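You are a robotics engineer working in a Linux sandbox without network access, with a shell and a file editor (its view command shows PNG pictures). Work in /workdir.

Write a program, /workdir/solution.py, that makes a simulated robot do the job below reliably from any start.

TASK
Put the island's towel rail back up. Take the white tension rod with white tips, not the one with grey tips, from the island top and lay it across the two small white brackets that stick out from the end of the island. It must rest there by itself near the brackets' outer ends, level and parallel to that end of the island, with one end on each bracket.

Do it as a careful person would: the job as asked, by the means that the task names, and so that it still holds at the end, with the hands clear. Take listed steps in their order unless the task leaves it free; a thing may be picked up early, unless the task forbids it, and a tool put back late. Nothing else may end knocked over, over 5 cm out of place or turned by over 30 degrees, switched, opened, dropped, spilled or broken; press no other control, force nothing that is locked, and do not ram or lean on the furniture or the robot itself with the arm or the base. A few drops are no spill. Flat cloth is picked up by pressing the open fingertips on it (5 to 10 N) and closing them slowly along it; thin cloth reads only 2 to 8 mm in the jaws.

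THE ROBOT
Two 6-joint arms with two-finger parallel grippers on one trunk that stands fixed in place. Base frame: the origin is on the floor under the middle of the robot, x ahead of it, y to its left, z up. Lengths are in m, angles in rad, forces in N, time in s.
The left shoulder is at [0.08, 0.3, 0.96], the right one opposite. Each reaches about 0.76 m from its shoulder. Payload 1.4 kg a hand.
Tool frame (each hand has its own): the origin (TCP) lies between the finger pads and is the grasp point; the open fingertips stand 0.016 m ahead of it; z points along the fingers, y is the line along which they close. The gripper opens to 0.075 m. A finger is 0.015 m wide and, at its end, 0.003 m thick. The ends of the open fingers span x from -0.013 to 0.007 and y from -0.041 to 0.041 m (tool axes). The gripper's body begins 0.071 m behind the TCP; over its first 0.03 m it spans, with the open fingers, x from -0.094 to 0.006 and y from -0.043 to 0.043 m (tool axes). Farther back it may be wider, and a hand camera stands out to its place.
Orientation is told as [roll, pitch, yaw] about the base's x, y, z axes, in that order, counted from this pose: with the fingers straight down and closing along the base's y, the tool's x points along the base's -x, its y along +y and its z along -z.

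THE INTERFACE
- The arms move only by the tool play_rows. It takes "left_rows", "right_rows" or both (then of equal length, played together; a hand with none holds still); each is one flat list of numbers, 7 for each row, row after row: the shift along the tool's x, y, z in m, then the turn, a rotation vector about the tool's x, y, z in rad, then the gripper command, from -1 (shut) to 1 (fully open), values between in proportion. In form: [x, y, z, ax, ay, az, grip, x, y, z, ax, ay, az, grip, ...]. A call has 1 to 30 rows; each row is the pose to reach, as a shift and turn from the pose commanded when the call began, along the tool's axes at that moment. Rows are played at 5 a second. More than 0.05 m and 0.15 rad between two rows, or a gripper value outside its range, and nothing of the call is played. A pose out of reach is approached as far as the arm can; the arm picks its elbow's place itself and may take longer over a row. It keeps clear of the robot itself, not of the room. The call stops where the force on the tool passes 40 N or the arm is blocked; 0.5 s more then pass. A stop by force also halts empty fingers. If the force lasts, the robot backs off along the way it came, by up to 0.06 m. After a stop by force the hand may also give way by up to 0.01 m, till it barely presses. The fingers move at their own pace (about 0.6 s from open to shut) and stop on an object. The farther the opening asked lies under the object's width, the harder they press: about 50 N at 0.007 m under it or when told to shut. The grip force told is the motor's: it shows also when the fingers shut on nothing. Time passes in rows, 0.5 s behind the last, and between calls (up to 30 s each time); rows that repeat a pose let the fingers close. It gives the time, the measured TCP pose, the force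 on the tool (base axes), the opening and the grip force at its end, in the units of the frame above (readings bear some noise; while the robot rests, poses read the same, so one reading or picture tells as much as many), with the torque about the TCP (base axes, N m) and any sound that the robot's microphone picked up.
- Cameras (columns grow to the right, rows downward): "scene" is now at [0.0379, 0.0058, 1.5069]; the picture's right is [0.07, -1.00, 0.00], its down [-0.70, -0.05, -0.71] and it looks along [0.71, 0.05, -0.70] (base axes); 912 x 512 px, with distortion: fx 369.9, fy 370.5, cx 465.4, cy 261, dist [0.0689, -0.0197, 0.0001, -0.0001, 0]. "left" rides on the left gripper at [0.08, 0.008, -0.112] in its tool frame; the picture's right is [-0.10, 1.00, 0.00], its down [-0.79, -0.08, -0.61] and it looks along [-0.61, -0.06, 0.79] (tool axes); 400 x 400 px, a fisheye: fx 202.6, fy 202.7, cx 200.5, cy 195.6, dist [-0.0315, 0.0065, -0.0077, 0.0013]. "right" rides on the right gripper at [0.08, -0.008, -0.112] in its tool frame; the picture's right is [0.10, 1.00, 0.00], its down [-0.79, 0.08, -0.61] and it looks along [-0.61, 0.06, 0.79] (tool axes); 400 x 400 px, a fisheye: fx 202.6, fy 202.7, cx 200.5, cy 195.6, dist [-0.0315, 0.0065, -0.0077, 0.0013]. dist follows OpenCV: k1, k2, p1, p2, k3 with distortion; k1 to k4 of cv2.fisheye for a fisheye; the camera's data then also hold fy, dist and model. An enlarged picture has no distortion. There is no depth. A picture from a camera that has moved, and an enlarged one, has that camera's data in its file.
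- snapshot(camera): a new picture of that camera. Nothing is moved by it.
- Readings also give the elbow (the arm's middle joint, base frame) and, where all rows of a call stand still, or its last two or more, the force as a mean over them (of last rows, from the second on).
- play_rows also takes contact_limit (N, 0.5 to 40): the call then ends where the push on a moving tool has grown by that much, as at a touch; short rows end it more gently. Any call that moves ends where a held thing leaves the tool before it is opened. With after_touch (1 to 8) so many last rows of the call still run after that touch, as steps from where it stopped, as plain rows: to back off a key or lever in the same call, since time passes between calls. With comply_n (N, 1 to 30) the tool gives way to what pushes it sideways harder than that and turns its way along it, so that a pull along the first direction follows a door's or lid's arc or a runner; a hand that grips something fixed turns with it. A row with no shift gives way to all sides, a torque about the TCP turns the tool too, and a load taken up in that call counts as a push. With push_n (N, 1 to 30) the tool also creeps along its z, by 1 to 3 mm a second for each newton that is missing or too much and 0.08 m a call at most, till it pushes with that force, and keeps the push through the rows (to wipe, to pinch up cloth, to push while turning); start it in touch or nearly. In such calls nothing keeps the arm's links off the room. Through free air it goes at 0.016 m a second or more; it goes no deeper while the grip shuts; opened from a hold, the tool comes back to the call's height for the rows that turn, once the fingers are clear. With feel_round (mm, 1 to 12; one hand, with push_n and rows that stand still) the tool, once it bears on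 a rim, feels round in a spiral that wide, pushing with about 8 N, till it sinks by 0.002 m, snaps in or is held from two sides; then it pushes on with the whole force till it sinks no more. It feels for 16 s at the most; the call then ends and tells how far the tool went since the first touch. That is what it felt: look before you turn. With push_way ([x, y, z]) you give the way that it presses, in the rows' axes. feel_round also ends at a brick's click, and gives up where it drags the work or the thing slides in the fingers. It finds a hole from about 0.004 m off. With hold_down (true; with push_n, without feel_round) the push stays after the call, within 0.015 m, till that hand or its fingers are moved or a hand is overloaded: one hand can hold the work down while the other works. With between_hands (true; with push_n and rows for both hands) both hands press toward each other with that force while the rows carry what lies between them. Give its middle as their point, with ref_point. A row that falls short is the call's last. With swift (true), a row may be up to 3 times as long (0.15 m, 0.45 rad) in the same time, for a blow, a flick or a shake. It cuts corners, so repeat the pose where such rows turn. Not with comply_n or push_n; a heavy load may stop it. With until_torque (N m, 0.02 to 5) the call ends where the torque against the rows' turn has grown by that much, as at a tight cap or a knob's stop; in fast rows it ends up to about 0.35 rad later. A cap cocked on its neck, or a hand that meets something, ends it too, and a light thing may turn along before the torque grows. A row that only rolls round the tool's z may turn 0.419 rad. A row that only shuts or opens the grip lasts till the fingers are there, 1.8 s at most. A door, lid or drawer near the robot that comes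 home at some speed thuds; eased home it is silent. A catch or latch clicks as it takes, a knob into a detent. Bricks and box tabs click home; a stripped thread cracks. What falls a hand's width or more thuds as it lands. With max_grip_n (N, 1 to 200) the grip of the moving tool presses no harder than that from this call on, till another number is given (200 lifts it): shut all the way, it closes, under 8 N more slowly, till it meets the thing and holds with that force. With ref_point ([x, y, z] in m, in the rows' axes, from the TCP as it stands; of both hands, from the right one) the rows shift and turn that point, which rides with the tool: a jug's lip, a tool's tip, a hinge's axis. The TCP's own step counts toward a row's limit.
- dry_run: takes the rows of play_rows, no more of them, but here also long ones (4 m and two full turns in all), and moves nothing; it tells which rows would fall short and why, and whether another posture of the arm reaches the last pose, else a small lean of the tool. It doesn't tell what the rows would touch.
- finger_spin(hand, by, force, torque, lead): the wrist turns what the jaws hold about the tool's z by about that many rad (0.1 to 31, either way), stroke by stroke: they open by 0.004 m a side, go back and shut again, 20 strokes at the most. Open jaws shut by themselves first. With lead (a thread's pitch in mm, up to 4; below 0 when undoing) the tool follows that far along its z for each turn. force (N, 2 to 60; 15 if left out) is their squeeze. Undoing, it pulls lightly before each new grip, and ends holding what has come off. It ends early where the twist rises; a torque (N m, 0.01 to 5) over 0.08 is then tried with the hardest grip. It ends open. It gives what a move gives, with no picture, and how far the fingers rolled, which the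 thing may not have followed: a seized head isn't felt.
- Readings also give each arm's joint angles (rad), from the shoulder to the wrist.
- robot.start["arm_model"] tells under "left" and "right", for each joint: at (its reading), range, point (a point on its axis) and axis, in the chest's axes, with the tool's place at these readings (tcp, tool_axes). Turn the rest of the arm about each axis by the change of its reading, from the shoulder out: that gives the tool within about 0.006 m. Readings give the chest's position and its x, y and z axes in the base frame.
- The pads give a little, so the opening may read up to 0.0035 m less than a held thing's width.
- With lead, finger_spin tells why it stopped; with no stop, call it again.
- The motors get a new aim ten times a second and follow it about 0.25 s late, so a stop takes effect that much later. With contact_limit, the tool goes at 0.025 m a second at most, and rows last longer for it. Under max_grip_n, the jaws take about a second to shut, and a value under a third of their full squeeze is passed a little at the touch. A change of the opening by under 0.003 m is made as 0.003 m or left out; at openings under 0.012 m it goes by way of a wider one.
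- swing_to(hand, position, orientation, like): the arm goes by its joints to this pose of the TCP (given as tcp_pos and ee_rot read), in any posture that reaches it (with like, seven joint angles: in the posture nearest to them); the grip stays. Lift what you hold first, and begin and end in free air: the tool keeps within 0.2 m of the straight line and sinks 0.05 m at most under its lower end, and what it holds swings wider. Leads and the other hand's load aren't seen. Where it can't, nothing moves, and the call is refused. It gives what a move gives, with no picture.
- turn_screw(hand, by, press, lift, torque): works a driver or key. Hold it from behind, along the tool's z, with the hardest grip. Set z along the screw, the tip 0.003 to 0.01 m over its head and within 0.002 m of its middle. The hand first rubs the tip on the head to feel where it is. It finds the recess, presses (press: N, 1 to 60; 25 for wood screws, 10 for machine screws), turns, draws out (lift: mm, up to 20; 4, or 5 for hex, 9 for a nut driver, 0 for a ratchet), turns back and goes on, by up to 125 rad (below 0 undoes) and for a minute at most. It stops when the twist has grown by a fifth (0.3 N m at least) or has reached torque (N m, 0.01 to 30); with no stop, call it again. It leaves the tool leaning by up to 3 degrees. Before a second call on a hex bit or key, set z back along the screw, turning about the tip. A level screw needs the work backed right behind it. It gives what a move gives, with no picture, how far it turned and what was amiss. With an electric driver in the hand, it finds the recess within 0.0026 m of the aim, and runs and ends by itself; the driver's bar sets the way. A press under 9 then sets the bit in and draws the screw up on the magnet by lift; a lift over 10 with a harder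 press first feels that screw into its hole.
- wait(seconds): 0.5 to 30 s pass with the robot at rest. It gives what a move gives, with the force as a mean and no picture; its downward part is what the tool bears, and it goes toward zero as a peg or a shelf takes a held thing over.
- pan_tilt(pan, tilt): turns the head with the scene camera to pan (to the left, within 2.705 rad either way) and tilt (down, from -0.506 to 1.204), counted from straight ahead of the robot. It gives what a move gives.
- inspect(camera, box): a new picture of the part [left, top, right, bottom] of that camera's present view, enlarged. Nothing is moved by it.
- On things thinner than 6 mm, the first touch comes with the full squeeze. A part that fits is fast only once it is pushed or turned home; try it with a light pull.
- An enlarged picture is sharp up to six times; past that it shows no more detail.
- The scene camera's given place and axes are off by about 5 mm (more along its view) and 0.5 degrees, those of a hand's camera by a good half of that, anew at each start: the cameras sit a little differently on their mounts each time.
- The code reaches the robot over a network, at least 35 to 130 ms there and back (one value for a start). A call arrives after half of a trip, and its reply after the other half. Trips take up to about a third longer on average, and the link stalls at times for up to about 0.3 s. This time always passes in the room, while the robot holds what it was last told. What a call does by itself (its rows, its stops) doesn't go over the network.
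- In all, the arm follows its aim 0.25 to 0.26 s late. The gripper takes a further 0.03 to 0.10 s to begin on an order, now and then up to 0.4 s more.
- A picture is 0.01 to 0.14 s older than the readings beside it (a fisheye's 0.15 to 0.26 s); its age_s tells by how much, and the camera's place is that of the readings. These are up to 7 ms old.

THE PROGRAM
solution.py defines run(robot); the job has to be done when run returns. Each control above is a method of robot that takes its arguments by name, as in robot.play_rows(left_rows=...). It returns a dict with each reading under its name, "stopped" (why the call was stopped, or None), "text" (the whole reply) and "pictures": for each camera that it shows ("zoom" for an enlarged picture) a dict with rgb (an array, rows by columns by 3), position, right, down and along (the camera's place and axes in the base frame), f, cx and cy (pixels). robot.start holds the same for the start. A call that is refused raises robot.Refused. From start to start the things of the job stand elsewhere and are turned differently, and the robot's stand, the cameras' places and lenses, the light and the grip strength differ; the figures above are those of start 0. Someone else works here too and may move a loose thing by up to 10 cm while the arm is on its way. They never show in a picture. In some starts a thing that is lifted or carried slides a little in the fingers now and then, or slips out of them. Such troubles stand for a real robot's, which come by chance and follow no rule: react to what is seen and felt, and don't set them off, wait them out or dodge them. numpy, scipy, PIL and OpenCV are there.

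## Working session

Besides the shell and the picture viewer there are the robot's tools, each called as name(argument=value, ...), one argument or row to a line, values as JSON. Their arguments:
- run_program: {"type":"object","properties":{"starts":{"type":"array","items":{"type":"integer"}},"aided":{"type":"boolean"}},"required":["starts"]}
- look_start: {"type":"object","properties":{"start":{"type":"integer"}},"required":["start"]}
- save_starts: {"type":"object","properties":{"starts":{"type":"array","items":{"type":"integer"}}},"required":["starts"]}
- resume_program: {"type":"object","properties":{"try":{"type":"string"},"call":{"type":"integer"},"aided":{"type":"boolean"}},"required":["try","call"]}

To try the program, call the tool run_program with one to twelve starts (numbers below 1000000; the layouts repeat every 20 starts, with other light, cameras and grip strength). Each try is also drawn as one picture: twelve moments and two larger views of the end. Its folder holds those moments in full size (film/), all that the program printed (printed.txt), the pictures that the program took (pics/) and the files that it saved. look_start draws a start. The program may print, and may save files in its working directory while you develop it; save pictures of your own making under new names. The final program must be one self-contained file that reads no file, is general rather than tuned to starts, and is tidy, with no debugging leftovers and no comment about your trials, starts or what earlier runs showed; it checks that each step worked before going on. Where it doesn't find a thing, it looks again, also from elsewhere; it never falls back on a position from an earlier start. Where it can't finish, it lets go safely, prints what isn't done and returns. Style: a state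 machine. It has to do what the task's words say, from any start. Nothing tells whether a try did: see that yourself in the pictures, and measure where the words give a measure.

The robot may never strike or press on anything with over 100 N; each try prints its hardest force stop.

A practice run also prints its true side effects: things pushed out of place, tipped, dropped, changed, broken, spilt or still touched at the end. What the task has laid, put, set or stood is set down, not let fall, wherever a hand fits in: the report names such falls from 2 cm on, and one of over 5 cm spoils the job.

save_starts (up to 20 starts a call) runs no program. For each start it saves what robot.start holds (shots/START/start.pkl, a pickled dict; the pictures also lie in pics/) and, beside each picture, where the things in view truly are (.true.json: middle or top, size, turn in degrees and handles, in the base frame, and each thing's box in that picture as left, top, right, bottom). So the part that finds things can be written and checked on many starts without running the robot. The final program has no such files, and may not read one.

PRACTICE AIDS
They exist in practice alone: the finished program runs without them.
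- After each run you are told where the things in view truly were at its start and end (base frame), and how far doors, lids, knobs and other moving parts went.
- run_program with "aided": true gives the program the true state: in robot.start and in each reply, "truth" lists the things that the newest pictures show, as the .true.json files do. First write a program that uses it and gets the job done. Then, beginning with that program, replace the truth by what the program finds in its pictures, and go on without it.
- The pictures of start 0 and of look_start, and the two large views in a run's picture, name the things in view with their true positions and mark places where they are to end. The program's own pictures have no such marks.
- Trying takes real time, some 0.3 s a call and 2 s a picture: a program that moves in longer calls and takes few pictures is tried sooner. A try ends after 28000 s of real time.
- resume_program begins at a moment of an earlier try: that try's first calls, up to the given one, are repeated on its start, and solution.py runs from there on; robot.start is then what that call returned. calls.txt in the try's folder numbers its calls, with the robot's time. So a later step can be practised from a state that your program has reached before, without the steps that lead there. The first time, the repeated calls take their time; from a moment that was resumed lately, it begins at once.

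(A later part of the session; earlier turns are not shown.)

run_program(
  starts=[5,15,7,17,11,13,14,18],
  aided=true,
)

```text
start 5: the program ran to its end; ended at 172 s after 153 calls; force stops 0; side effects: none; picture: runs/011_start5/film.png
truly, at the start (base frame, m): white-tipped tension rod middle [0.466, 0.008, 0.93], turned -1.0 degrees; sprung end of the white-tipped tension rod middle [0.655, 0.005, 0.93], slid to -0.0 (shut 0.0, open 0.05)
truly, at the end (base frame, m): white-tipped tension rod middle [0.439, 0.249, 0.885], turned 45.0 degrees
truly, parts that move: sprung end of the white-tipped tension rod slides from 0 (shut) to 50 (open) mm: -0 at the start, -0 to -0 on the way, -0 at the end
  plan left brackets=True along -0.02 lean 25 rolls -10 8 blind 0.50
the brackets don't bear the rod; next: ALIGN
the brackets don't bear the rod; next: ALIGN
the brackets don't bear the rod; next: ALIGN
the brackets don't bear the rod; next: ALIGN
the rod isn't in its place yet; next: ALIGN
the brackets don't bear the rod; next: ALIGN
The rod rests on both brackets, near their outer ends.

start 15: the program ran to its end; ended at 418 s after 296 calls; force stops 0; side effects: none; picture: runs/011_start15/film.png
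truly, at the start (base frame, m): white-tipped tension rod middle [0.56, -0.041, 0.93], turned 1.0 degrees
truly, at the end (base frame, m): white-tipped tension rod middle [0.56, -0.067, 0.93], turned -1.0 degrees
truly, parts that move: sprung end of the white-tipped tension rod slides from 0 (shut) to 50 (open) mm: -0 at the start, -0 to -0 on the way, -0 at the end
  plan left brackets=True along -0.10 lean 35 rolls -15 8 blind 0.56
the rod lies elsewhere in the fingers; next: RELEASE
a move was cut short (the arm doesn't follow); next: RECOVER
  plan left brackets=True along -0.10 lean 35 rolls -15 8 blind 0.56
the rod lies elsewhere in the fingers; next: RELEASE
  plan left brackets=True along -0.10 lean 35 rolls -18 8 blind 0.56
the fingers shut on no rod; next: RECOVER
  plan left brackets=True along -0.10 lean 35 rolls -18 8 blind 0.56
the fingers shut on no rod; next: RECOVER
the rod is no longer where it was; next: CLEAR_VIEW
  plan left brackets=True along -0.10 lean 35 rolls -18 8 blind 0.56
the rod is no longer where it was; next: CLEAR_VIEW
  plan left brackets=True along -0.10 lean 35 rolls -18 8 blind 0.56
  plan left brackets=True along -0.10 lean 35 rolls -18 8 blind 0.56
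the rod lies elsewhere in the fingers; next: RELEASE
  plan left brackets=True along -0.10 lean 35 rolls -18 8 blind 0.56
the fingers shut on no rod; next: RECOVER
  plan left brackets=True along -0.10 lean 35 rolls -18 8 blind 0.56
the fingers shut on no rod; next: RECOVER
  plan left brackets=True along -0.10 lean 35 rolls -20 8 blind 0.56
the fingers shut on no rod; next: RECOVER
  plan left brackets=True along -0.10 lean 35 rolls -20 8 blind 0.56
the fingers shut on no rod; next: RECOVER
Not done: the rod doesn't rest in its place on the brackets, since the fingers shut on no rod.

start 7: the program ran to its end; ended at 80 s after 61 calls; force stops 0; side effects: none; picture: runs/011_start7/film.png
truly, at the start (base frame, m): white-tipped tension rod middle [0.544, -0.055, 0.93], turned 94.0 degrees; sprung end of the white-tipped tension rod middle [0.531, 0.132, 0.93], slid to -0.0 (shut 0.0, open 0.05)
truly, at the end (base frame, m): white-tipped tension rod middle [0.382, -0.115, 0.885], turned 90.0 degrees
truly, parts that move: sprung end of the white-tipped tension rod slides from 0 (shut) to 50 (open) mm: -0 at the start, -0 to -0 on the way, -0 at the end; right island drawer slides from 0 (shut) to 300 (open) mm: 0 at the start, 0 to 0 on the way, 0 at the end
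  plan left brackets=True along 0.02 lean 30 rolls 15 0 blind 0.11
The rod rests on both brackets, near their outer ends.

start 17: the program ran to its end; ended at 161 s after 118 calls; force stops 0; side effects: none; picture: runs/011_start17/film.png
truly, at the start (base frame, m): white-tipped tension rod middle [0.722, -0.114, 0.93], turned -175.0 degrees; sprung end of the white-tipped tension rod middle [0.535, -0.13, 0.93], slid to -0.0 (shut 0.0, open 0.05)
truly, at the end (base frame, m): white-tipped tension rod middle [0.433, -0.005, 0.885], turned -90.0 degrees
truly, parts that move: sprung end of the white-tipped tension rod slides from 0 (shut) to 50 (open) mm: -0 at the start, -0 to -0 on the way, -0 at the end; right island drawer slides from 0 (shut) to 300 (open) mm: 0 at the start, 0 to 0 on the way, 0 at the end
the rod is no longer where it was; next: CLEAR_VIEW
  plan right brackets=False along 0.11 lean 25 rolls 5 0 blind 0.67
  plan right brackets=False along 0.11 lean 25 rolls 5 0 blind 0.67
  plan right brackets=True along 0.04 lean 35 rolls 7 0 blind 0.22
the rod isn't in its place yet; next: ALIGN
The rod rests on both brackets, near their outer ends.

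start 11: the program ran to its end; ended at 97 s after 72 calls; force stops 0; side effects: none; picture: runs/011_start11/film.png
truly, at the start (base frame, m): white-tipped tension rod middle [0.588, -0.076, 0.93], turned -118.0 degrees; sprung end of the white-tipped tension rod middle [0.499, -0.242, 0.93], slid to -0.0 (shut 0.0, open 0.05)
truly, at the end (base frame, m): white-tipped tension rod middle [0.388, 0.047, 0.885], turned -90.0 degrees
truly, parts that move: sprung end of the white-tipped tension rod slides from 0 (shut) to 50 (open) mm: -0 at the start, -0 to -0 on the way, -0 at the end; right island drawer slides from 0 (shut) to 300 (open) mm: 0 at the start, 0 to 0 on the way, 0 at the end
  plan right brackets=True along 0.00 lean 35 rolls -2 0 blind 0.17
the rod isn't in its place yet; next: ALIGN
The rod rests on both brackets, near their outer ends.

start 13: the program ran to its end; ended at 77 s after 61 calls; force stops 0; side effects: none; picture: runs/011_start13/film.png
truly, at the start (base frame, m): white-tipped tension rod middle [0.591, 0.176, 0.929], turned -46.0 degrees; right island drawer middle [0.644, 0.176, 0.784], slid to 0.0 (shut 0.0, open 0.3); sprung end of the white-tipped tension rod middle [0.722, 0.041, 0.93], slid to -0.0 (shut 0.0, open 0.05)
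truly, at the end (base frame, m): white-tipped tension rod middle [0.379, -0.126, 0.885], turned -45.0 degrees
truly, parts that move: right island drawer slides from 0 (shut) to 300 (open) mm: 0 at the start, 0 to 0 on the way, 0 at the end; sprung end of the white-tipped tension rod slides from 0 (shut) to 50 (open) mm: -0 at the start, -0 to -0 on the way, -0 at the end; sprung end of the grey-tipped tension rod slides from 0 (shut) to 50 (open) mm: -0 at the start, -0 to -0 on the way, -0 at the end
  plan left brackets=True along -0.08 lean 30 rolls 2 -8 blind 0.17
The rod rests on both brackets, near their outer ends.

start 14: the program ran to its end; ended at 215 s after 161 calls; force stops 0; side effects: none; picture: runs/011_start14/film.png
truly, at the start (base frame, m): white-tipped tension rod middle [0.697, 0.353, 0.93], turned -120.0 degrees; sprung end of the white-tipped tension rod middle [0.604, 0.19, 0.93], slid to -0.0 (shut 0.0, open 0.05)
truly, at the end (base frame, m): white-tipped tension rod middle [0.428, 0.261, 0.885], turned 135.0 degrees; sprung end of the white-tipped tension rod middle [0.295, 0.395, 0.885], slid to -0.0 (shut 0.0, open 0.05)
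truly, parts that move: sprung end of the white-tipped tension rod slides from 0 (shut) to 50 (open) mm: -0 at the start, -0 to -0 on the way, -0 at the end; right island drawer slides from 0 (shut) to 300 (open) mm: 0 at the start, 0 to 0 on the way, 0 at the end
  plan left brackets=True along 0.04 lean 35 rolls -22 0 blind 0.17
a move was cut short (the arm doesn't follow); next: RECOVER
a move was cut short (the arm doesn't follow); next: RECOVER
a move was cut short (the arm doesn't follow); next: RECOVER
a move was cut short (the arm doesn't follow); next: RECOVER
a move was cut short (the arm doesn't follow); next: RECOVER
a move was cut short (the arm doesn't follow); next: RECOVER
a move was cut short (the arm doesn't follow); next: RECOVER
a move was cut short (the arm doesn't follow); next: RECOVER
a move was cut short (the arm doesn't follow); next: RECOVER
a move was cut short (the arm doesn't follow); next: RECOVER
  plan left brackets=False along 0.11 lean -10 rolls 20 0 blind 0.61
  plan left brackets=True along 0.00 lean 30 rolls -10 0 blind 0.11
the rod isn't in its place yet; next: ALIGN
The rod rests on both brackets, near their outer ends.

start 18: the program ran to its end; ended at 78 s after 58 calls; force stops 0; side effects: none; picture: runs/011_start18/film.png
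truly, at the start (base frame, m): white-tipped tension rod middle [0.579, 0.045, 0.93], turned -27.0 degrees
truly, at the end (base frame, m): white-tipped tension rod middle [0.381, -0.007, 0.885], turned -90.0 degrees
truly, parts that move: sprung end of the white-tipped tension rod slides from 0 (shut) to 50 (open) mm: -0 at the start, -0 to -0 on the way, -0 at the end; right island drawer slides from 0 (shut) to 300 (open) mm: 0 at the start, 0 to 0 on the way, 0 at the end
  plan left brackets=True along -0.08 lean 35 rolls 0 0 blind 0.17
The rod rests on both brackets, near their outer ends.
```

```bash
cd /workdir && cat > dev/tr.sh <<'EOF'
#!/bin/bash
# tr.sh run from_call to_call [width]
python3 - "$@" <<'PY'
import sys,re
run,a,b=sys.argv[1],int(sys.argv[2]),int(sys.argv[3]); w=int(sys.argv[4]) if len(sys.argv)>4 else 170
n=0
def mm(m):
    v=[float(x) for x in m[1].replace(',',' ').split()]
    return '['+' '.join('nan' if x!=x else '%.0f'%(x*1e3) for x in v)+']'
for l in open(f'/workdir/runs/{run}/trace.txt'):
    m=re.search(r'(?: n|after call |\[stop\] )(\d+)',l)
    if m: n=int(m[1])
    if a<=n<=b:
        l=re.sub(r'F \[(.*?)\]',lambda m:'F('+' '.join('%.0f'%float(x) for x in m[1].split(','))+')',l)
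        l=re.sub(r'\[([-\d. e+na]+)\]',mm,l); l=re.sub(r' t[\d.]+ [lr] rows\d+','',l); l=re.sub(r' +',' ',l); l=re.sub(r'stops so far.*','',l)
        print(l.rstrip()[:w])
PY
EOF
chmod +x dev/tr.sh; dev/tr.sh 011_start15 14 50; echo; dev/tr.sh 011_start14 30 62
```

```text
 locate_rod n14 q 0.15 fit-guess [-22 19 0 78 0] fit-true [-148 285 -47 844 0] ends [-88 -201 -119 198]
 locate_rod n14 q 0.13 fit-guess [-21 19 0 94 -0] fit-true [-147 284 -47 -2282 -0] ends [-121 198 -84 -201]
 locate_rod n14 q 0.14 fit-guess [-2 -7 -0 -238 -0] fit-true [-104 234 -47 527 -0] ends [-83 -201 11 188]
 locate_rod n14 q 0.13 fit-guess [40 19 -0 -254 -0] fit-true [-62 259 -47 -2630 -0] ends [26 236 -74 -152]
FIND_ROD after call 14
 rod_on_line n16 q 0.82 fit-guess [29 3 -0 19 -2] fit-true [16 5 -1 1 -2] ends [72 -227 349 62]
 tips 1.0019517
APPROACH after call 16
 n17 pos [529 -21 993] F(-6 4 -2) gap 0.0451 rod [616 -40 930 16 0] | along -0.0862 near [38 -4 54] ax [-819 2 574]
 handfit q 0.54 [-3 -30 -22 -38 -54]
 n19 pos [535 -46 966] F(-2 2 -1) gap 0.0451 rod [616 -40 930 16 0] | along -0.0808 near [19 14 27] ax [-821 26 571]
 n20 pos [533 -49 966] F(2 0 2) gap 0.0451 rod [616 -40 930 16 0] | along -0.0824 near [19 17 26] ax [-820 33 572]
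 handfit q 0.56 [-1 -23 -14 -28 -34]
 n22 pos [531 -46 954] F(3 -1 1) gap 0.0451 rod [616 -40 930 16 0] | along -0.0848 near [13 11 18] ax [-830 27 557]
 n23 pos [531 -46 954] F(4 -2 0) gap 0.0451 rod [616 -40 930 16 0] | along -0.0851 near [13 10 18] ax [-832 22 555]
 n24 pos [531 -45 959] F(4 -4 0) gap 0.0451 rod [616 -40 930 16 0] | along -0.0850 near [15 10 22] ax [-828 22 560]
 locate_rod n26 q 0.52 fit-guess [6 -1 -0 -5 -0] fit-true [22 4 -1 -2 -2] ends [76 -223 355 65]
 plan left brackets=True along -0.10 lean 35 rolls -15 8 blind 0.56
GRASP after call 26
 n27 push pos [531 -46 952] F(6 -5 2) gap 0.0451 rod [616 -40 930 16 0] | along -0.0846 near [11 10 16] ax [-826 25 564]
 n28 push pos [532 -48 951] F(7 -4 4) gap 0.0451 rod [616 -40 930 16 0] | along -0.0840 near [11 11 15] ax [-821 26 570]
 n29 push pos [532 -48 950] F(5 -3 4) gap 0.0451 rod [616 -40 930 16 0] | along -0.0840 near [10 12 14] ax [-820 28 572]
 n30 pos [534 -49 949] F(1 -1 1) gap 0.0189 rod [617 -50 930 21 0] | along -0.0832 near [11 2 15] ax [-817 35 575]
 n31 push pos [534 -50 947] F(-3 1 2) gap 0.0192 rod [617 -51 930 21 0] | along -0.0831 near [10 2 14] ax [-812 39 583]
 n32 push pos [534 -50 947] F(4 -3 5) gap 0.0192 rod [617 -51 930 21 0] | along -0.0831 near [10 2 14] ax [-810 38 585]
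 n33 pos [534 -50 946] F(-4 4 1) gap 0.0108 rod [617 -48 930 11 0] | along -0.0823 near [9 5 13] ax [-807 18 591]
 locate_rod n35 q 0.51 fit-guess [-113 -9 0 -10 -0] fit-true [-97 5 -1 -2 -2] ends [-2 -312 278 -25]
FAIL the rod lies elsewhere in the fingers
RELEASE after call 35
 n36 pos [534 -49 947] F(5 -5 4) gap 0.0108 rod [616 -48 931 11 -5] | along -0.0818 near [9 4 12] ax [-805 19 594]
 n37 pos [536 -56 951] F(5 -4 2) gap 0.0448 rod [616 -48 930 5 0] | along -0.0796 near [11 13 14] ax [-802 25 597]
 n38 pos [530 -43 975] F(-5 3 -2) gap 0.0448 rod [616 -48 930 5 0] | along -0.0857 near [26 7 36] ax [-817 19 577]
CLEAR_VIEW after call 38
 n39 pos [531 -43 996] F(-7 4 -3) gap 0.0448 rod [616 -48 930 5 0] | along -0.0849 near [38 14 53] ax [-811 22 584]
 n40 pos [52 567 1060] F(1 -0 0) gap 0.0448 rod [616 -48 930 0 0] | along -0.5636 near [626 14 -56] ax [21 -1000 -10]
CHECK_BRACKETS after call 40
 locate_rod n43 q 0.14 fit-guess [-22 19 0 77 0] fit-true [-149 292 -47 860 0] ends [-88 -202 -119 197]
 locate_rod n43 q 0.12 fit-guess [-22 18 0 90 -0] fit-true [-149 292 -47 -2269 -0] ends [-121 197 -86 -202]
 locate_rod n43 q 0.15 fit-guess [36 16 -0 -245 0] fit-true [-66 265 -47 538 0] ends [-74 -158 23 231]
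 locate_rod n43 q 0.31 fit-guess [24 -63 0 -3 0] fit-true [-78 186 -47 -2362 0] ends [23 173 22 -227]
FIND_ROD after call 43
 rod_on_line n45 q 0.81 fit-guess [76 3 0 4 -1] fit-true [15 6 -0 4 -1] ends [75 -231 356 54]
 tips 1.0147119
APPROACH after call 45
 n46 pos [528 -26 982] F(-6 4 -2) gap 0.0448 rod [616 -48 930 5 0] | along -0.0873 near [32 -8 46] ax [-820 8 572]
 handfit q 0.49 [-6 -32 -20 -32 -37]
 n48 pos [534 -57 966] F(-4 4 -1) gap 0.0448 rod [616 -48 930 5 0] | along -0.0815 near [19 18 26] ax [-819 26 573]
 n49 pos [532 -58 963] F(2 -1 1) gap 0.0448 rod [616 -48 930 5 0] | along -0.0835 near [17 18 24] ax [-821 28 570]
 handfit q 0.53 [-0 -21 -12 -26 -43]

 locate_rod n31 q 0.57 fit-guess [10 -7 -0 -12 -0] fit-true [3 1 -1 -12 0] ends [332 -162 -56 -261]
CARRY after call 31
 n32 pos [656 273 965] F(-8 2 -3) gap 0.0109 rod [675 300 950 -2106 21] | along 0.0327 near [8 3 11] ax [800 5 -601]
 n33 pos [659 273 972] F(-6 1 -2) gap 0.0109 rod [678 299 958 -2106 11] | along 0.0323 near [8 3 11] ax [803 7 -596]
 n34 pos [660 272 974] F(1 0 -0) gap 0.0109 rod [679 298 959 -2110 16] | along 0.0321 near [9 3 12] ax [799 8 -601]
 n35 pos [660 271 945] F(8 -1 1) gap 0.0109 rod [679 298 930 -2101 0] | along 0.0325 near [9 4 12] ax [809 5 -588]
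 n36 pos [670 269 944] F(8 -0 6) gap 0.0112 rod [690 296 931 -2106 -5] | along 0.0332 near [8 3 10] ax [794 3 -608]
FAIL a move was cut short (the arm doesn't follow)
RECOVER after call 36
LAY_ON_TOP after call 36
 n37 push pos [669 269 944] F(7 -0 5) gap 0.0112 rod [690 296 931 -2106 -5] | along 0.0333 near [8 3 11] ax [794 1 -607]
 n38 push pos [669 269 944] F(8 -1 5) gap 0.0112 rod [690 296 931 -2106 -5] | along 0.0333 near [8 3 11] ax [793 3 -609]
RELEASE after call 38
 n39 pos [669 269 944] F(2 0 2) gap 0.0112 rod [690 296 931 -2106 -5] | along 0.0333 near [8 3 11] ax [793 4 -609]
 n40 pos [679 264 952] F(6 -0 3) gap 0.0448 rod [690 296 930 -2101 0] | along 0.0327 near [10 17 12] ax [786 -10 -618]
 n41 pos [650 276 953] F(7 -1 -1) gap 0.045 rod [690 296 930 -2101 0] | along 0.0376 near [18 -12 25] ax [804 8 -595]
 n42 pos [648 274 951] F(7 -1 6) gap 0.045 rod [690 296 930 -2101 0] | along 0.0399 near [18 -13 24] ax [794 -1 -608]
FAIL a move was cut short (the arm doesn't follow)
RECOVER after call 42
 n43 pos [630 282 958] F(4 -0 -1) gap 0.045 rod [690 296 930 -2101 0] | along 0.0427 near [26 -29 35] ax [804 12 -595]
 n44 pos [626 281 951] F(4 -0 5) gap 0.045 rod [690 296 930 -2101 0] | along 0.0455 near [24 -34 32] ax [796 4 -606]
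FAIL a move was cut short (the arm doesn't follow)
RECOVER after call 44
 n45 pos [612 288 966] F(5 -1 -1) gap 0.045 rod [690 296 930 -2101 0] | along 0.0468 near [36 -42 48] ax [802 8 -598]
CLEAR_VIEW after call 45
 n46 pos [608 288 984] F(0 -0 -2) gap 0.045 rod [690 296 930 -2101 0] | along 0.0477 near [46 -38 62] ax [805 11 -593]
 n47 pos [600 288 959] F(6 -0 1) gap 0.045 rod [690 296 930 -2101 0] | along 0.0522 near [34 -55 45] ax [806 9 -592]
 n48 pos [596 288 951] F(4 -1 4) gap 0.045 rod [690 296 930 -2101 0] | along 0.0548 near [32 -59 42] ax [796 1 -605]
FAIL a move was cut short (the arm doesn't follow)
RECOVER after call 48
 n49 pos [579 294 967] F(2 -0 -1) gap 0.045 rod [690 296 930 -2101 0] | along 0.0576 near [44 -70 58] ax [802 9 -597]
CLEAR_VIEW after call 49
 n50 pos [578 295 986] F(-0 0 -2) gap 0.045 rod [690 296 930 -2101 0] | along 0.0579 near [55 -64 73] ax [805 12 -594]
 n51 pos [570 294 964] F(4 -1 1) gap 0.045 rod [690 296 930 -2101 0] | along 0.0625 near [44 -80 58] ax [805 11 -593]
FAIL a move was cut short (the arm doesn't follow)
RECOVER after call 51
 n52 pos [558 300 991] F(1 0 -2) gap 0.045 rod [690 296 930 -2101 0] | along 0.0626 near [62 -80 82] ax [804 12 -594]
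 n53 pos [551 300 968] F(5 -2 1) gap 0.045 rod [690 296 930 -2101 0] | along 0.0669 near [51 -95 67] ax [804 12 -594]
FAIL a move was cut short (the arm doesn't follow)
RECOVER after call 53
 n54 pos [539 306 995] F(0 -2 -2) gap 0.045 rod [690 296 930 -2101 0] | along 0.0673 near [69 -97 92] ax [805 11 -593]
 n55 pos [530 306 973] F(4 -0 0) gap 0.045 rod [690 296 930 -2101 0] | along 0.0725 near [58 -113 78] ax [806 8 -592]
FAIL a move was cut short (the arm doesn't follow)
RECOVER after call 55
 n56 pos [518 312 1000] F(-0 -1 -2) gap 0.045 rod [690 296 930 -2101 0] | along 0.0737 near [77 -113 103] ax [805 10 -594]
 n57 pos [511 311 978] F(5 -0 1) gap 0.045 rod [690 296 930 -2101 0] | along 0.0779 near [67 -128 89] ax [805 10 -593]
FAIL a move was cut short (the arm doesn't follow)
RECOVER after call 57
 n58 pos [497 317 1007] F(0 -1 -2) gap 0.045 rod [690 296 930 -2101 0] | along 0.0797 near [86 -130 114] ax [805 10 -594]
 n59 pos [489 316 986] F(5 0 1) gap 0.045 rod [690 296 930 -2101 0] | along 0.0839 near [77 -144 101] ax [805 10 -594]
FAIL a move was cut short (the arm doesn't follow)
RECOVER after call 59
 n60 pos [476 323 1014] F(0 -0 -3) gap 0.045 rod [690 296 930 -2101 0] | along 0.0853 near [96 -146 126] ax [804 12 -595]
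 n61 pos [468 323 994] F(3 -1 1) gap 0.045 rod [690 296 930 -2101 0] | along 0.0892 near [87 -160 114] ax [804 10 -594]
FAIL a move was cut short (the arm doesn't follow)
RECOVER after call 61
CLEAR_VIEW after call 61
 n62 pos [468 323 994] F(4 -2 1) gap 0.045 rod [690 296 930 -2101 0] | along 0.0892 near [87 -160 114] ax [804 10 -594]
```

```bash
cd /workdir && ls . parts dev && wc -l parts/*.py && cat parts/a_head.py parts/b_kin.py parts/c_view.py
```

```text
.:
dev
parts
pics
runs
shots
solution.py
start0
view

dev:
arm.py
build.sh
cam.py
coarse.py
collect1.py
collect2.py
common.py
ed.py
exp1.py
fit.py
isl.pkl
island.py
lib.py
mont.py
motion.py
rod.py
slides.py
spy.py
summ.py
t_ba.py
t_cal.py
t_coarse.py
t_dark.py
t_hand.py
t_island.py
t_moved.py
t_plan.py
t_rec.py
t_rect.py
tr.sh

parts:
a_head.py
b_kin.py
c_view.py
d_island.py
e_rod.py
f_plan.py
g_robot.py
h_job.py
   58 parts/a_head.py
   83 parts/b_kin.py
  120 parts/c_view.py
   86 parts/d_island.py
  113 parts/e_rod.py
  142 parts/f_plan.py
  137 parts/g_robot.py
  260 parts/h_job.py
  999 total
"""Lays the white-tipped tension rod across the two brackets on the island's end.

The head camera finds the island, its brackets and the rod by fitting their outlines to picture edges.
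One hand picks the rod up, guided by its own camera, and sets it down under the head camera's eye.
"""
from collections import Counter
from enum import Enum, auto

import cv2
import numpy as np
from scipy.spatial.transform import Rotation

# The island, in its own frame: x runs in from the top's end, y to the left from midway between the brackets.
TOP_Z, TOP_UNDERSIDE_Z = 0.921, 0.9005
TOP_LEFT, TOP_RIGHT, TOP_SEAM = 0.2359, -0.4715, -0.245
BRACKET_Y, BRACKET_HALF_WIDTH, BRACKET_END = 0.1936, 0.0072, -0.0945
BRACKET_Z, BRACKET_UNDERSIDE_Z = 0.875, 0.7906
REST_X = BRACKET_END + 0.02

# The rod. Its profile runs from the thick end: from, radius, to, radius, number of outline points.
ROD_HALF, CAP_RADIUS, TUBE_RADIUS = 0.2002, 0.0083, 0.006
ROD_PROFILE = [(0.002, 0.0083, 0.0113, 0.0083, 4), (0.0113, 0.0083, 0.0188, 0.0064, 3),
               (0.022, 0.006, 0.263, 0.006, 50),
               (0.2663, 0.0064, 0.2702, 0.008, 3), (0.2702, 0.008, 0.2854, 0.008, 6),
               (0.2854, 0.008, 0.2892, 0.007, 3), (0.292, 0.0041, 0.379, 0.0041, 20),
               (0.3816, 0.0064, 0.3891, 0.0083, 3), (0.3891, 0.0083, 0.3984, 0.0083, 4)]
BALANCE_POINT = -0.02
LYING_Z, RESTING_Z = TOP_Z + CAP_RADIUS, BRACKET_Z + CAP_RADIUS

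# The robot.
FULL_GAP, SAFE_Z = 0.075, 0.99
FINGERTIP_CORNERS = np.array([[-0.013, 0, 0.016], [0.007, 0, 0.016]])
BODY_CORNERS = np.array([[x, side * y, z] for x, y, z in ((-0.094, 0.05, -0.071), (0.006, 0.05, -0.071), (0.1, 0.025, -0.1))
                         for side in (1, -1)])
PARK_JOINTS = np.array([-1.6, -0.05, 1.5, 1.4, np.pi / 2, 0.0])
FINGERS_DOWN = np.diag([-1.0, 1.0, -1.0])
X, Y, UP = np.eye(3)


def unit(vector):
    vector = np.asarray(vector, float)
    return vector / np.linalg.norm(vector, axis=-1, keepdims=True)


def turn(vector):
    return Rotation.from_rotvec(vector).as_matrix()


def turn_about(axis, angle):
    return turn(np.multiply.outer(angle, axis))


def turn_of(matrix):
    return Rotation.from_matrix(matrix).as_rotvec()


def wrap(angle, period=2 * np.pi):
    return (angle + period / 2) % period - period / 2
class Kinematics:
    """Closed-form model of one arm: a turntable, three pitch joints and two wrist joints."""

    NEUTRAL = np.array([0, 0, np.pi / 2, np.pi / 2, np.pi / 2, 0])
    REAL = [0, 1, 3, 4, 5, 6]

    def __init__(self, model, chest):
        at = np.array(model["at"])[self.REAL]
        self.limits = np.array(model["range"])[self.REAL]
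        points = np.array(model["point"])[self.REAL] + chest
        axes = unit(np.array(model["axis"])[self.REAL])
        tcp = np.array(model["tcp"]) + chest
        for j in range(6):
            rot = turn(axes[j] * (self.NEUTRAL[j] - at[j]))
            points[j + 1:] = (points[j + 1:] - points[j]) @ rot.T + points[j]
            axes[j + 1:] = axes[j + 1:] @ rot.T
            tcp = rot @ (tcp - points[j]) + points[j]
        self.base, self.shoulder = points[0], points[1]
        wrist = np.array([points[5][0], points[5][1], points[4][2]])
        self.upper, self.fore = points[2] - points[1], points[3] - points[2]
        self.neck, self.hand = wrist - points[3], tcp - wrist
        self.signs = np.sign([axes[0][2], axes[4][0], axes[5][2]])

    def chain(self, q):
        """Shoulder, elbow, wrist pitch joint, wrist centre and TCP, and the tool's axes."""
        d = np.asarray(q) - self.NEUTRAL
        rot = turn(UP * self.signs[0] * d[0])
        points = [self.base + rot @ (self.shoulder - self.base)]
        for angle, link in zip(d[1:4], (self.upper, self.fore, self.neck)):
            rot = rot @ turn([0, angle, 0])
            points.append(points[-1] + rot @ link)
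        rot = rot @ turn([self.signs[1] * d[4], 0, 0]) @ turn(UP * self.signs[2] * d[5])
        points.append(points[-1] + rot @ self.hand)
        return np.array(points), rot @ FINGERS_DOWN

    def pose(self, q):
        points, rot = self.chain(q)
        return points[-1], rot

    def capsules(self, q):
        """Segments with radii: base, upper arm, elbow, forearm, wrist, then the gripper with its camera."""
        (shoulder, elbow, pitch, wrist, tcp), rot = self.chain(q)
        hand = np.array([[-0.043, 0, -0.09], [-0.03, -0.05, -0.08], [-0.03, 0.05, -0.08], [-0.003, 0, 0.005],
                         [0.08, 0, -0.115]]) @ rot.T + tcp
        parts = [(self.base - 0.05 * UP, shoulder, 0.05), (shoulder, elbow, 0.04), (elbow, elbow + 0.06 * UP, 0.055),
                 (elbow + 0.055 * UP, pitch, 0.035), (pitch, wrist, 0.045), (wrist, hand[0], 0.035),
                 (hand[1], hand[2], 0.035), (hand[0], hand[3], 0.022), (wrist, hand[4], 0.02)]
        return [np.array(column) for column in zip(*parts)]

    def hides(self, q, eye, points, parts=slice(None)):
        starts, ends, radii = (column[parts] for column in self.capsules(q))
        return (segment_distance(eye, points[:, None], starts, ends) < radii).any(1)

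    def solve(self, pos, rot):
        """Joint angles for poses (N x 3, N x 3 x 3), and the least room left to any limit (rad)."""
        rot = np.reshape(rot, (-1, 3, 3)) @ FINGERS_DOWN
        wrist = np.reshape(pos, (-1, 3)) - rot @ self.hand - self.base
        heading = np.arctan2(wrist[:, 1], wrist[:, 0])
        local = turn(-heading[:, None] * UP) @ rot
        pitch = np.arctan2(local[:, 0, 2], local[:, 2, 2])
        side = -np.arcsin(np.clip(local[:, 1, 2], -1, 1))
        roll = np.arctan2(local[:, 1, 0], local[:, 1, 1])
        upper, fore, neck, shoulder = (v[2] + 1j * v[0] for v in
                                       (self.upper, self.fore, self.neck, self.shoulder - self.base))
        span = wrist[:, 2] + 1j * np.hypot(wrist[:, 0], wrist[:, 1]) - shoulder - neck * np.exp(1j * pitch)
        cosine = (abs(span) ** 2 - abs(upper) ** 2 - abs(fore) ** 2) / (2 * abs(upper) * abs(fore))
        bend = np.arccos(np.clip(cosine, -1, 1))
        elbow = bend - np.angle(fore / upper)
        lift = np.angle(span / (upper + fore * np.exp(1j * elbow)))
        q = self.NEUTRAL + np.stack([heading * self.signs[0], lift, elbow, pitch - lift - elbow,
                                     side * self.signs[1], roll * self.signs[2]], 1)
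        room = np.minimum(q - self.limits[:, 0], self.limits[:, 1] - q).min(1)
        return q, np.minimum(room, np.where(abs(cosine) < 1, bend - 0.35, -abs(cosine)))


def segment_distance(a0, a1, b0, b1):
    """Least distance between segments; the arguments broadcast over their leading axes."""
    u, v, w = a1 - a0, b1 - b0, a0 - b0
    uu, uv, vv, uw, vw = ((p * q).sum(-1) for p, q in ((u, u), (u, v), (v, v), (u, w), (v, w)))
    s = np.clip((uv * vw - vv * uw) / (uu * vv - uv * uv + 1e-12), 0, 1)
    t = np.clip((uv * s + vw) / (vv + 1e-12), 0, 1)
    s = np.clip((uv * t - uw) / (uu + 1e-12), 0, 1)
    return np.linalg.norm(w + s[..., None] * u - t[..., None] * v, axis=-1)
class View:
    """A picture with its camera. mount_error is a turn and a shift that correct the camera's given pose."""

    def __init__(self, data, mount_error=np.zeros(6)):
        self.rgb = np.asarray(data["rgb"], np.float32)
        self.position = data["position"] + mount_error[3:]
        self.axes = np.array([data["right"], data["down"], data["along"]]) @ turn(mount_error[:3]).T
        self.focal = np.array([data["f"], data.get("fy", data["f"])])
        self.centre = np.array([data["cx"], data["cy"]])
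        self.model, self.dist = data.get("model"), data.get("dist")
        self.size = np.array(self.rgb.shape[1::-1])
        self.masked = np.zeros(self.rgb.shape[:2], bool)
        self.fields = {}

    def mask_gripper(self):
        """Leaves the black gripper and its edges out of all matching."""
        brightness = cv2.blur(self.rgb.max(2), (3, 3))
        dark = (brightness < 0.4 * np.percentile(brightness, 85)).astype(np.uint8)
        self.masked = cv2.dilate(cv2.erode(dark, np.ones((5, 5))), np.ones((13, 13))) > 0
        return self

    def project(self, points):
        c = (np.asarray(points, float) - self.position) @ self.axes.T
        radius = np.hypot(c[..., 0], c[..., 1]) + 1e-12
        angle = np.minimum(np.arctan2(radius, c[..., 2]), 1.5)
        if self.model == "fisheye":
            angle = np.minimum(angle, 1.3)
            spread = angle * np.polyval([*self.dist[::-1], 1], angle ** 2)
        elif self.model:
            spread = np.tan(angle)
            spread = spread * np.polyval([self.dist[4], self.dist[1], self.dist[0], 1], np.minimum(spread ** 2, 3))
        else:
            spread = np.tan(angle)
        return c[..., :2] * (spread / radius)[..., None] * self.focal + self.centre

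    def shows(self, pixels, margin=1):
        return ((pixels >= margin) & (pixels <= self.size - 1 - margin)).all(-1)

    def colours(self, pixels):
        """Colours at pixels (rows x columns x 2), NaN outside the picture."""
        colours = cv2.remap(self.rgb, pixels.astype(np.float32), None, cv2.INTER_LINEAR)
        colours[~self.shows(pixels)] = np.nan
        return colours

    def edge_field(self, blur):
        """Edges spread over `blur` pixels: doubled direction, brightness slope and warmth slope, each saturating."""
        if not self.fields:
            image = cv2.GaussianBlur(self.rgb, (0, 0), 1.0)
            gx, gy = (cv2.Sobel(image, cv2.CV_32F, *order, scale=1 / 8) for order in ((1, 0), (0, 1)))
            xx, yy, xy = (gx * gx).sum(2), (gy * gy).sum(2), (gx * gy).sum(2)
            scale = (xx + yy + 20 + 1.5 * cv2.GaussianBlur(xx + yy, (0, 0), 2.0))[..., None]
            slopes = np.dstack([g @ np.float32(mix) for mix in ([0.58, 0.58, 0.58], [0.71, 0, -0.71]) for g in (gx, gy)])
            self.fields[0] = np.dstack([np.dstack([yy - xx, -2 * xy]) / scale, 0.6 * slopes / np.sqrt(scale)])
            self.fields[0][self.masked] = 0
        if blur not in self.fields:
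            self.fields[blur] = cv2.GaussianBlur(self.fields[0], (0, 0), blur) * np.float32(np.hypot(1.6, blur))
        return self.fields[blur]


# What an outline expects on its inner side (to the left of its tangent): any change, brighter, warmer.
NO_EDGE, ANY_EDGE, BRIGHT_EDGE, WOOD_EDGE = (0, 0, 0), (1, 0, 0), (0.4, 0.7, 0), (0.4, 0, 0.8)


class Match:
    """An outline laid over pictures, linear in its parameters (counted in standard deviations)."""

    def __init__(self, outline, views, params, sigma, hidden):
        self.parts = []
        for view in views:
            points, tangents, kinds = outline(params, view.position)
            pixels = view.project(points)
            tx, ty = unit(view.project(points + 1e-4 * tangents) - pixels).T
            wanted = np.stack([tx * tx - ty * ty, 2 * tx * ty, ty, -tx, ty, -tx], 1) * np.repeat(kinds, 2, 1)
            keep = view.shows(pixels, 3) & kinds.any(1) & ~hidden(view.position, points)
            if keep.any():
                slopes = [(view.project(outline(params + 0.01 * step, view.position)[0]) - pixels)[keep] / 0.01
                          for step in np.diag(sigma)]
                self.parts.append((view, keep, pixels[keep], np.reshape(slopes, (len(sigma), 2 * keep.sum())),
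                                   wanted[keep].astype(np.float32)))

    def values(self, steps, blur):
        """How well each outline point lies on an edge, one array for each picture."""
        for view, _, pixels, slopes, wanted in self.parts:
            moved = (pixels + (steps @ slopes).reshape(len(steps), -1, 2)).astype(np.float32)
            field = cv2.remap(view.edge_field(blur), moved, None, cv2.INTER_LINEAR)
            yield np.einsum("tpc,pc->tp", field, wanted)

    def score(self, steps, blur):
        return sum((v.sum(1) for v in self.values(steps, blur)), np.zeros(len(steps)))


def nothing_hidden(eye, points):
    return np.zeros(len(points), bool)


def fit_outline(outline, views, prior, sigma, blurs, hidden=nothing_hidden, start=None, spread=1.0):
    """The parameters at which the outline best lies on the pictures' edges, searched coarse to fine."""
    random = np.random.default_rng(0)
    prior, sigma = np.asarray(prior, float), np.asarray(sigma, float)
    mean = np.zeros(len(sigma)) if start is None else (start - prior) / sigma
    cover = np.eye(len(sigma)) * spread ** 2
    for blur in blurs:
        match, anchor = Match(outline, views, prior + mean * sigma, sigma, hidden), mean
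        for _ in range(5):
            tries = random.multivariate_normal(mean, cover, 1200)
            scores = match.score(tries - anchor, blur) - 0.5 * (tries ** 2).sum(1)
            best = tries[np.argsort(scores)[-60:]]
            cover = 0.25 * cover + (best - mean).T @ (best - mean) / len(best)
            mean = best[-20:].mean(0)
    return prior + mean * sigma


def support(outline, views, params, hidden=nothing_hidden):
    """For each outline point, how clear an edge the pictures show there (NaN where none shows it)."""
    match = Match(outline, views, params, np.full(len(params), 1e-3), hidden)
    found = np.full(len(outline(params, views[0].position)[0]), np.nan)
    for values, (view, keep, pixels, *_) in zip(match.values(np.zeros((1, len(params))), 1.0), match.parts):
        columns, rows = pixels.astype(int).T
        found[keep] = np.fmax(found[keep], np.where(view.masked[rows, columns], np.nan, values[0]))
    return found
```

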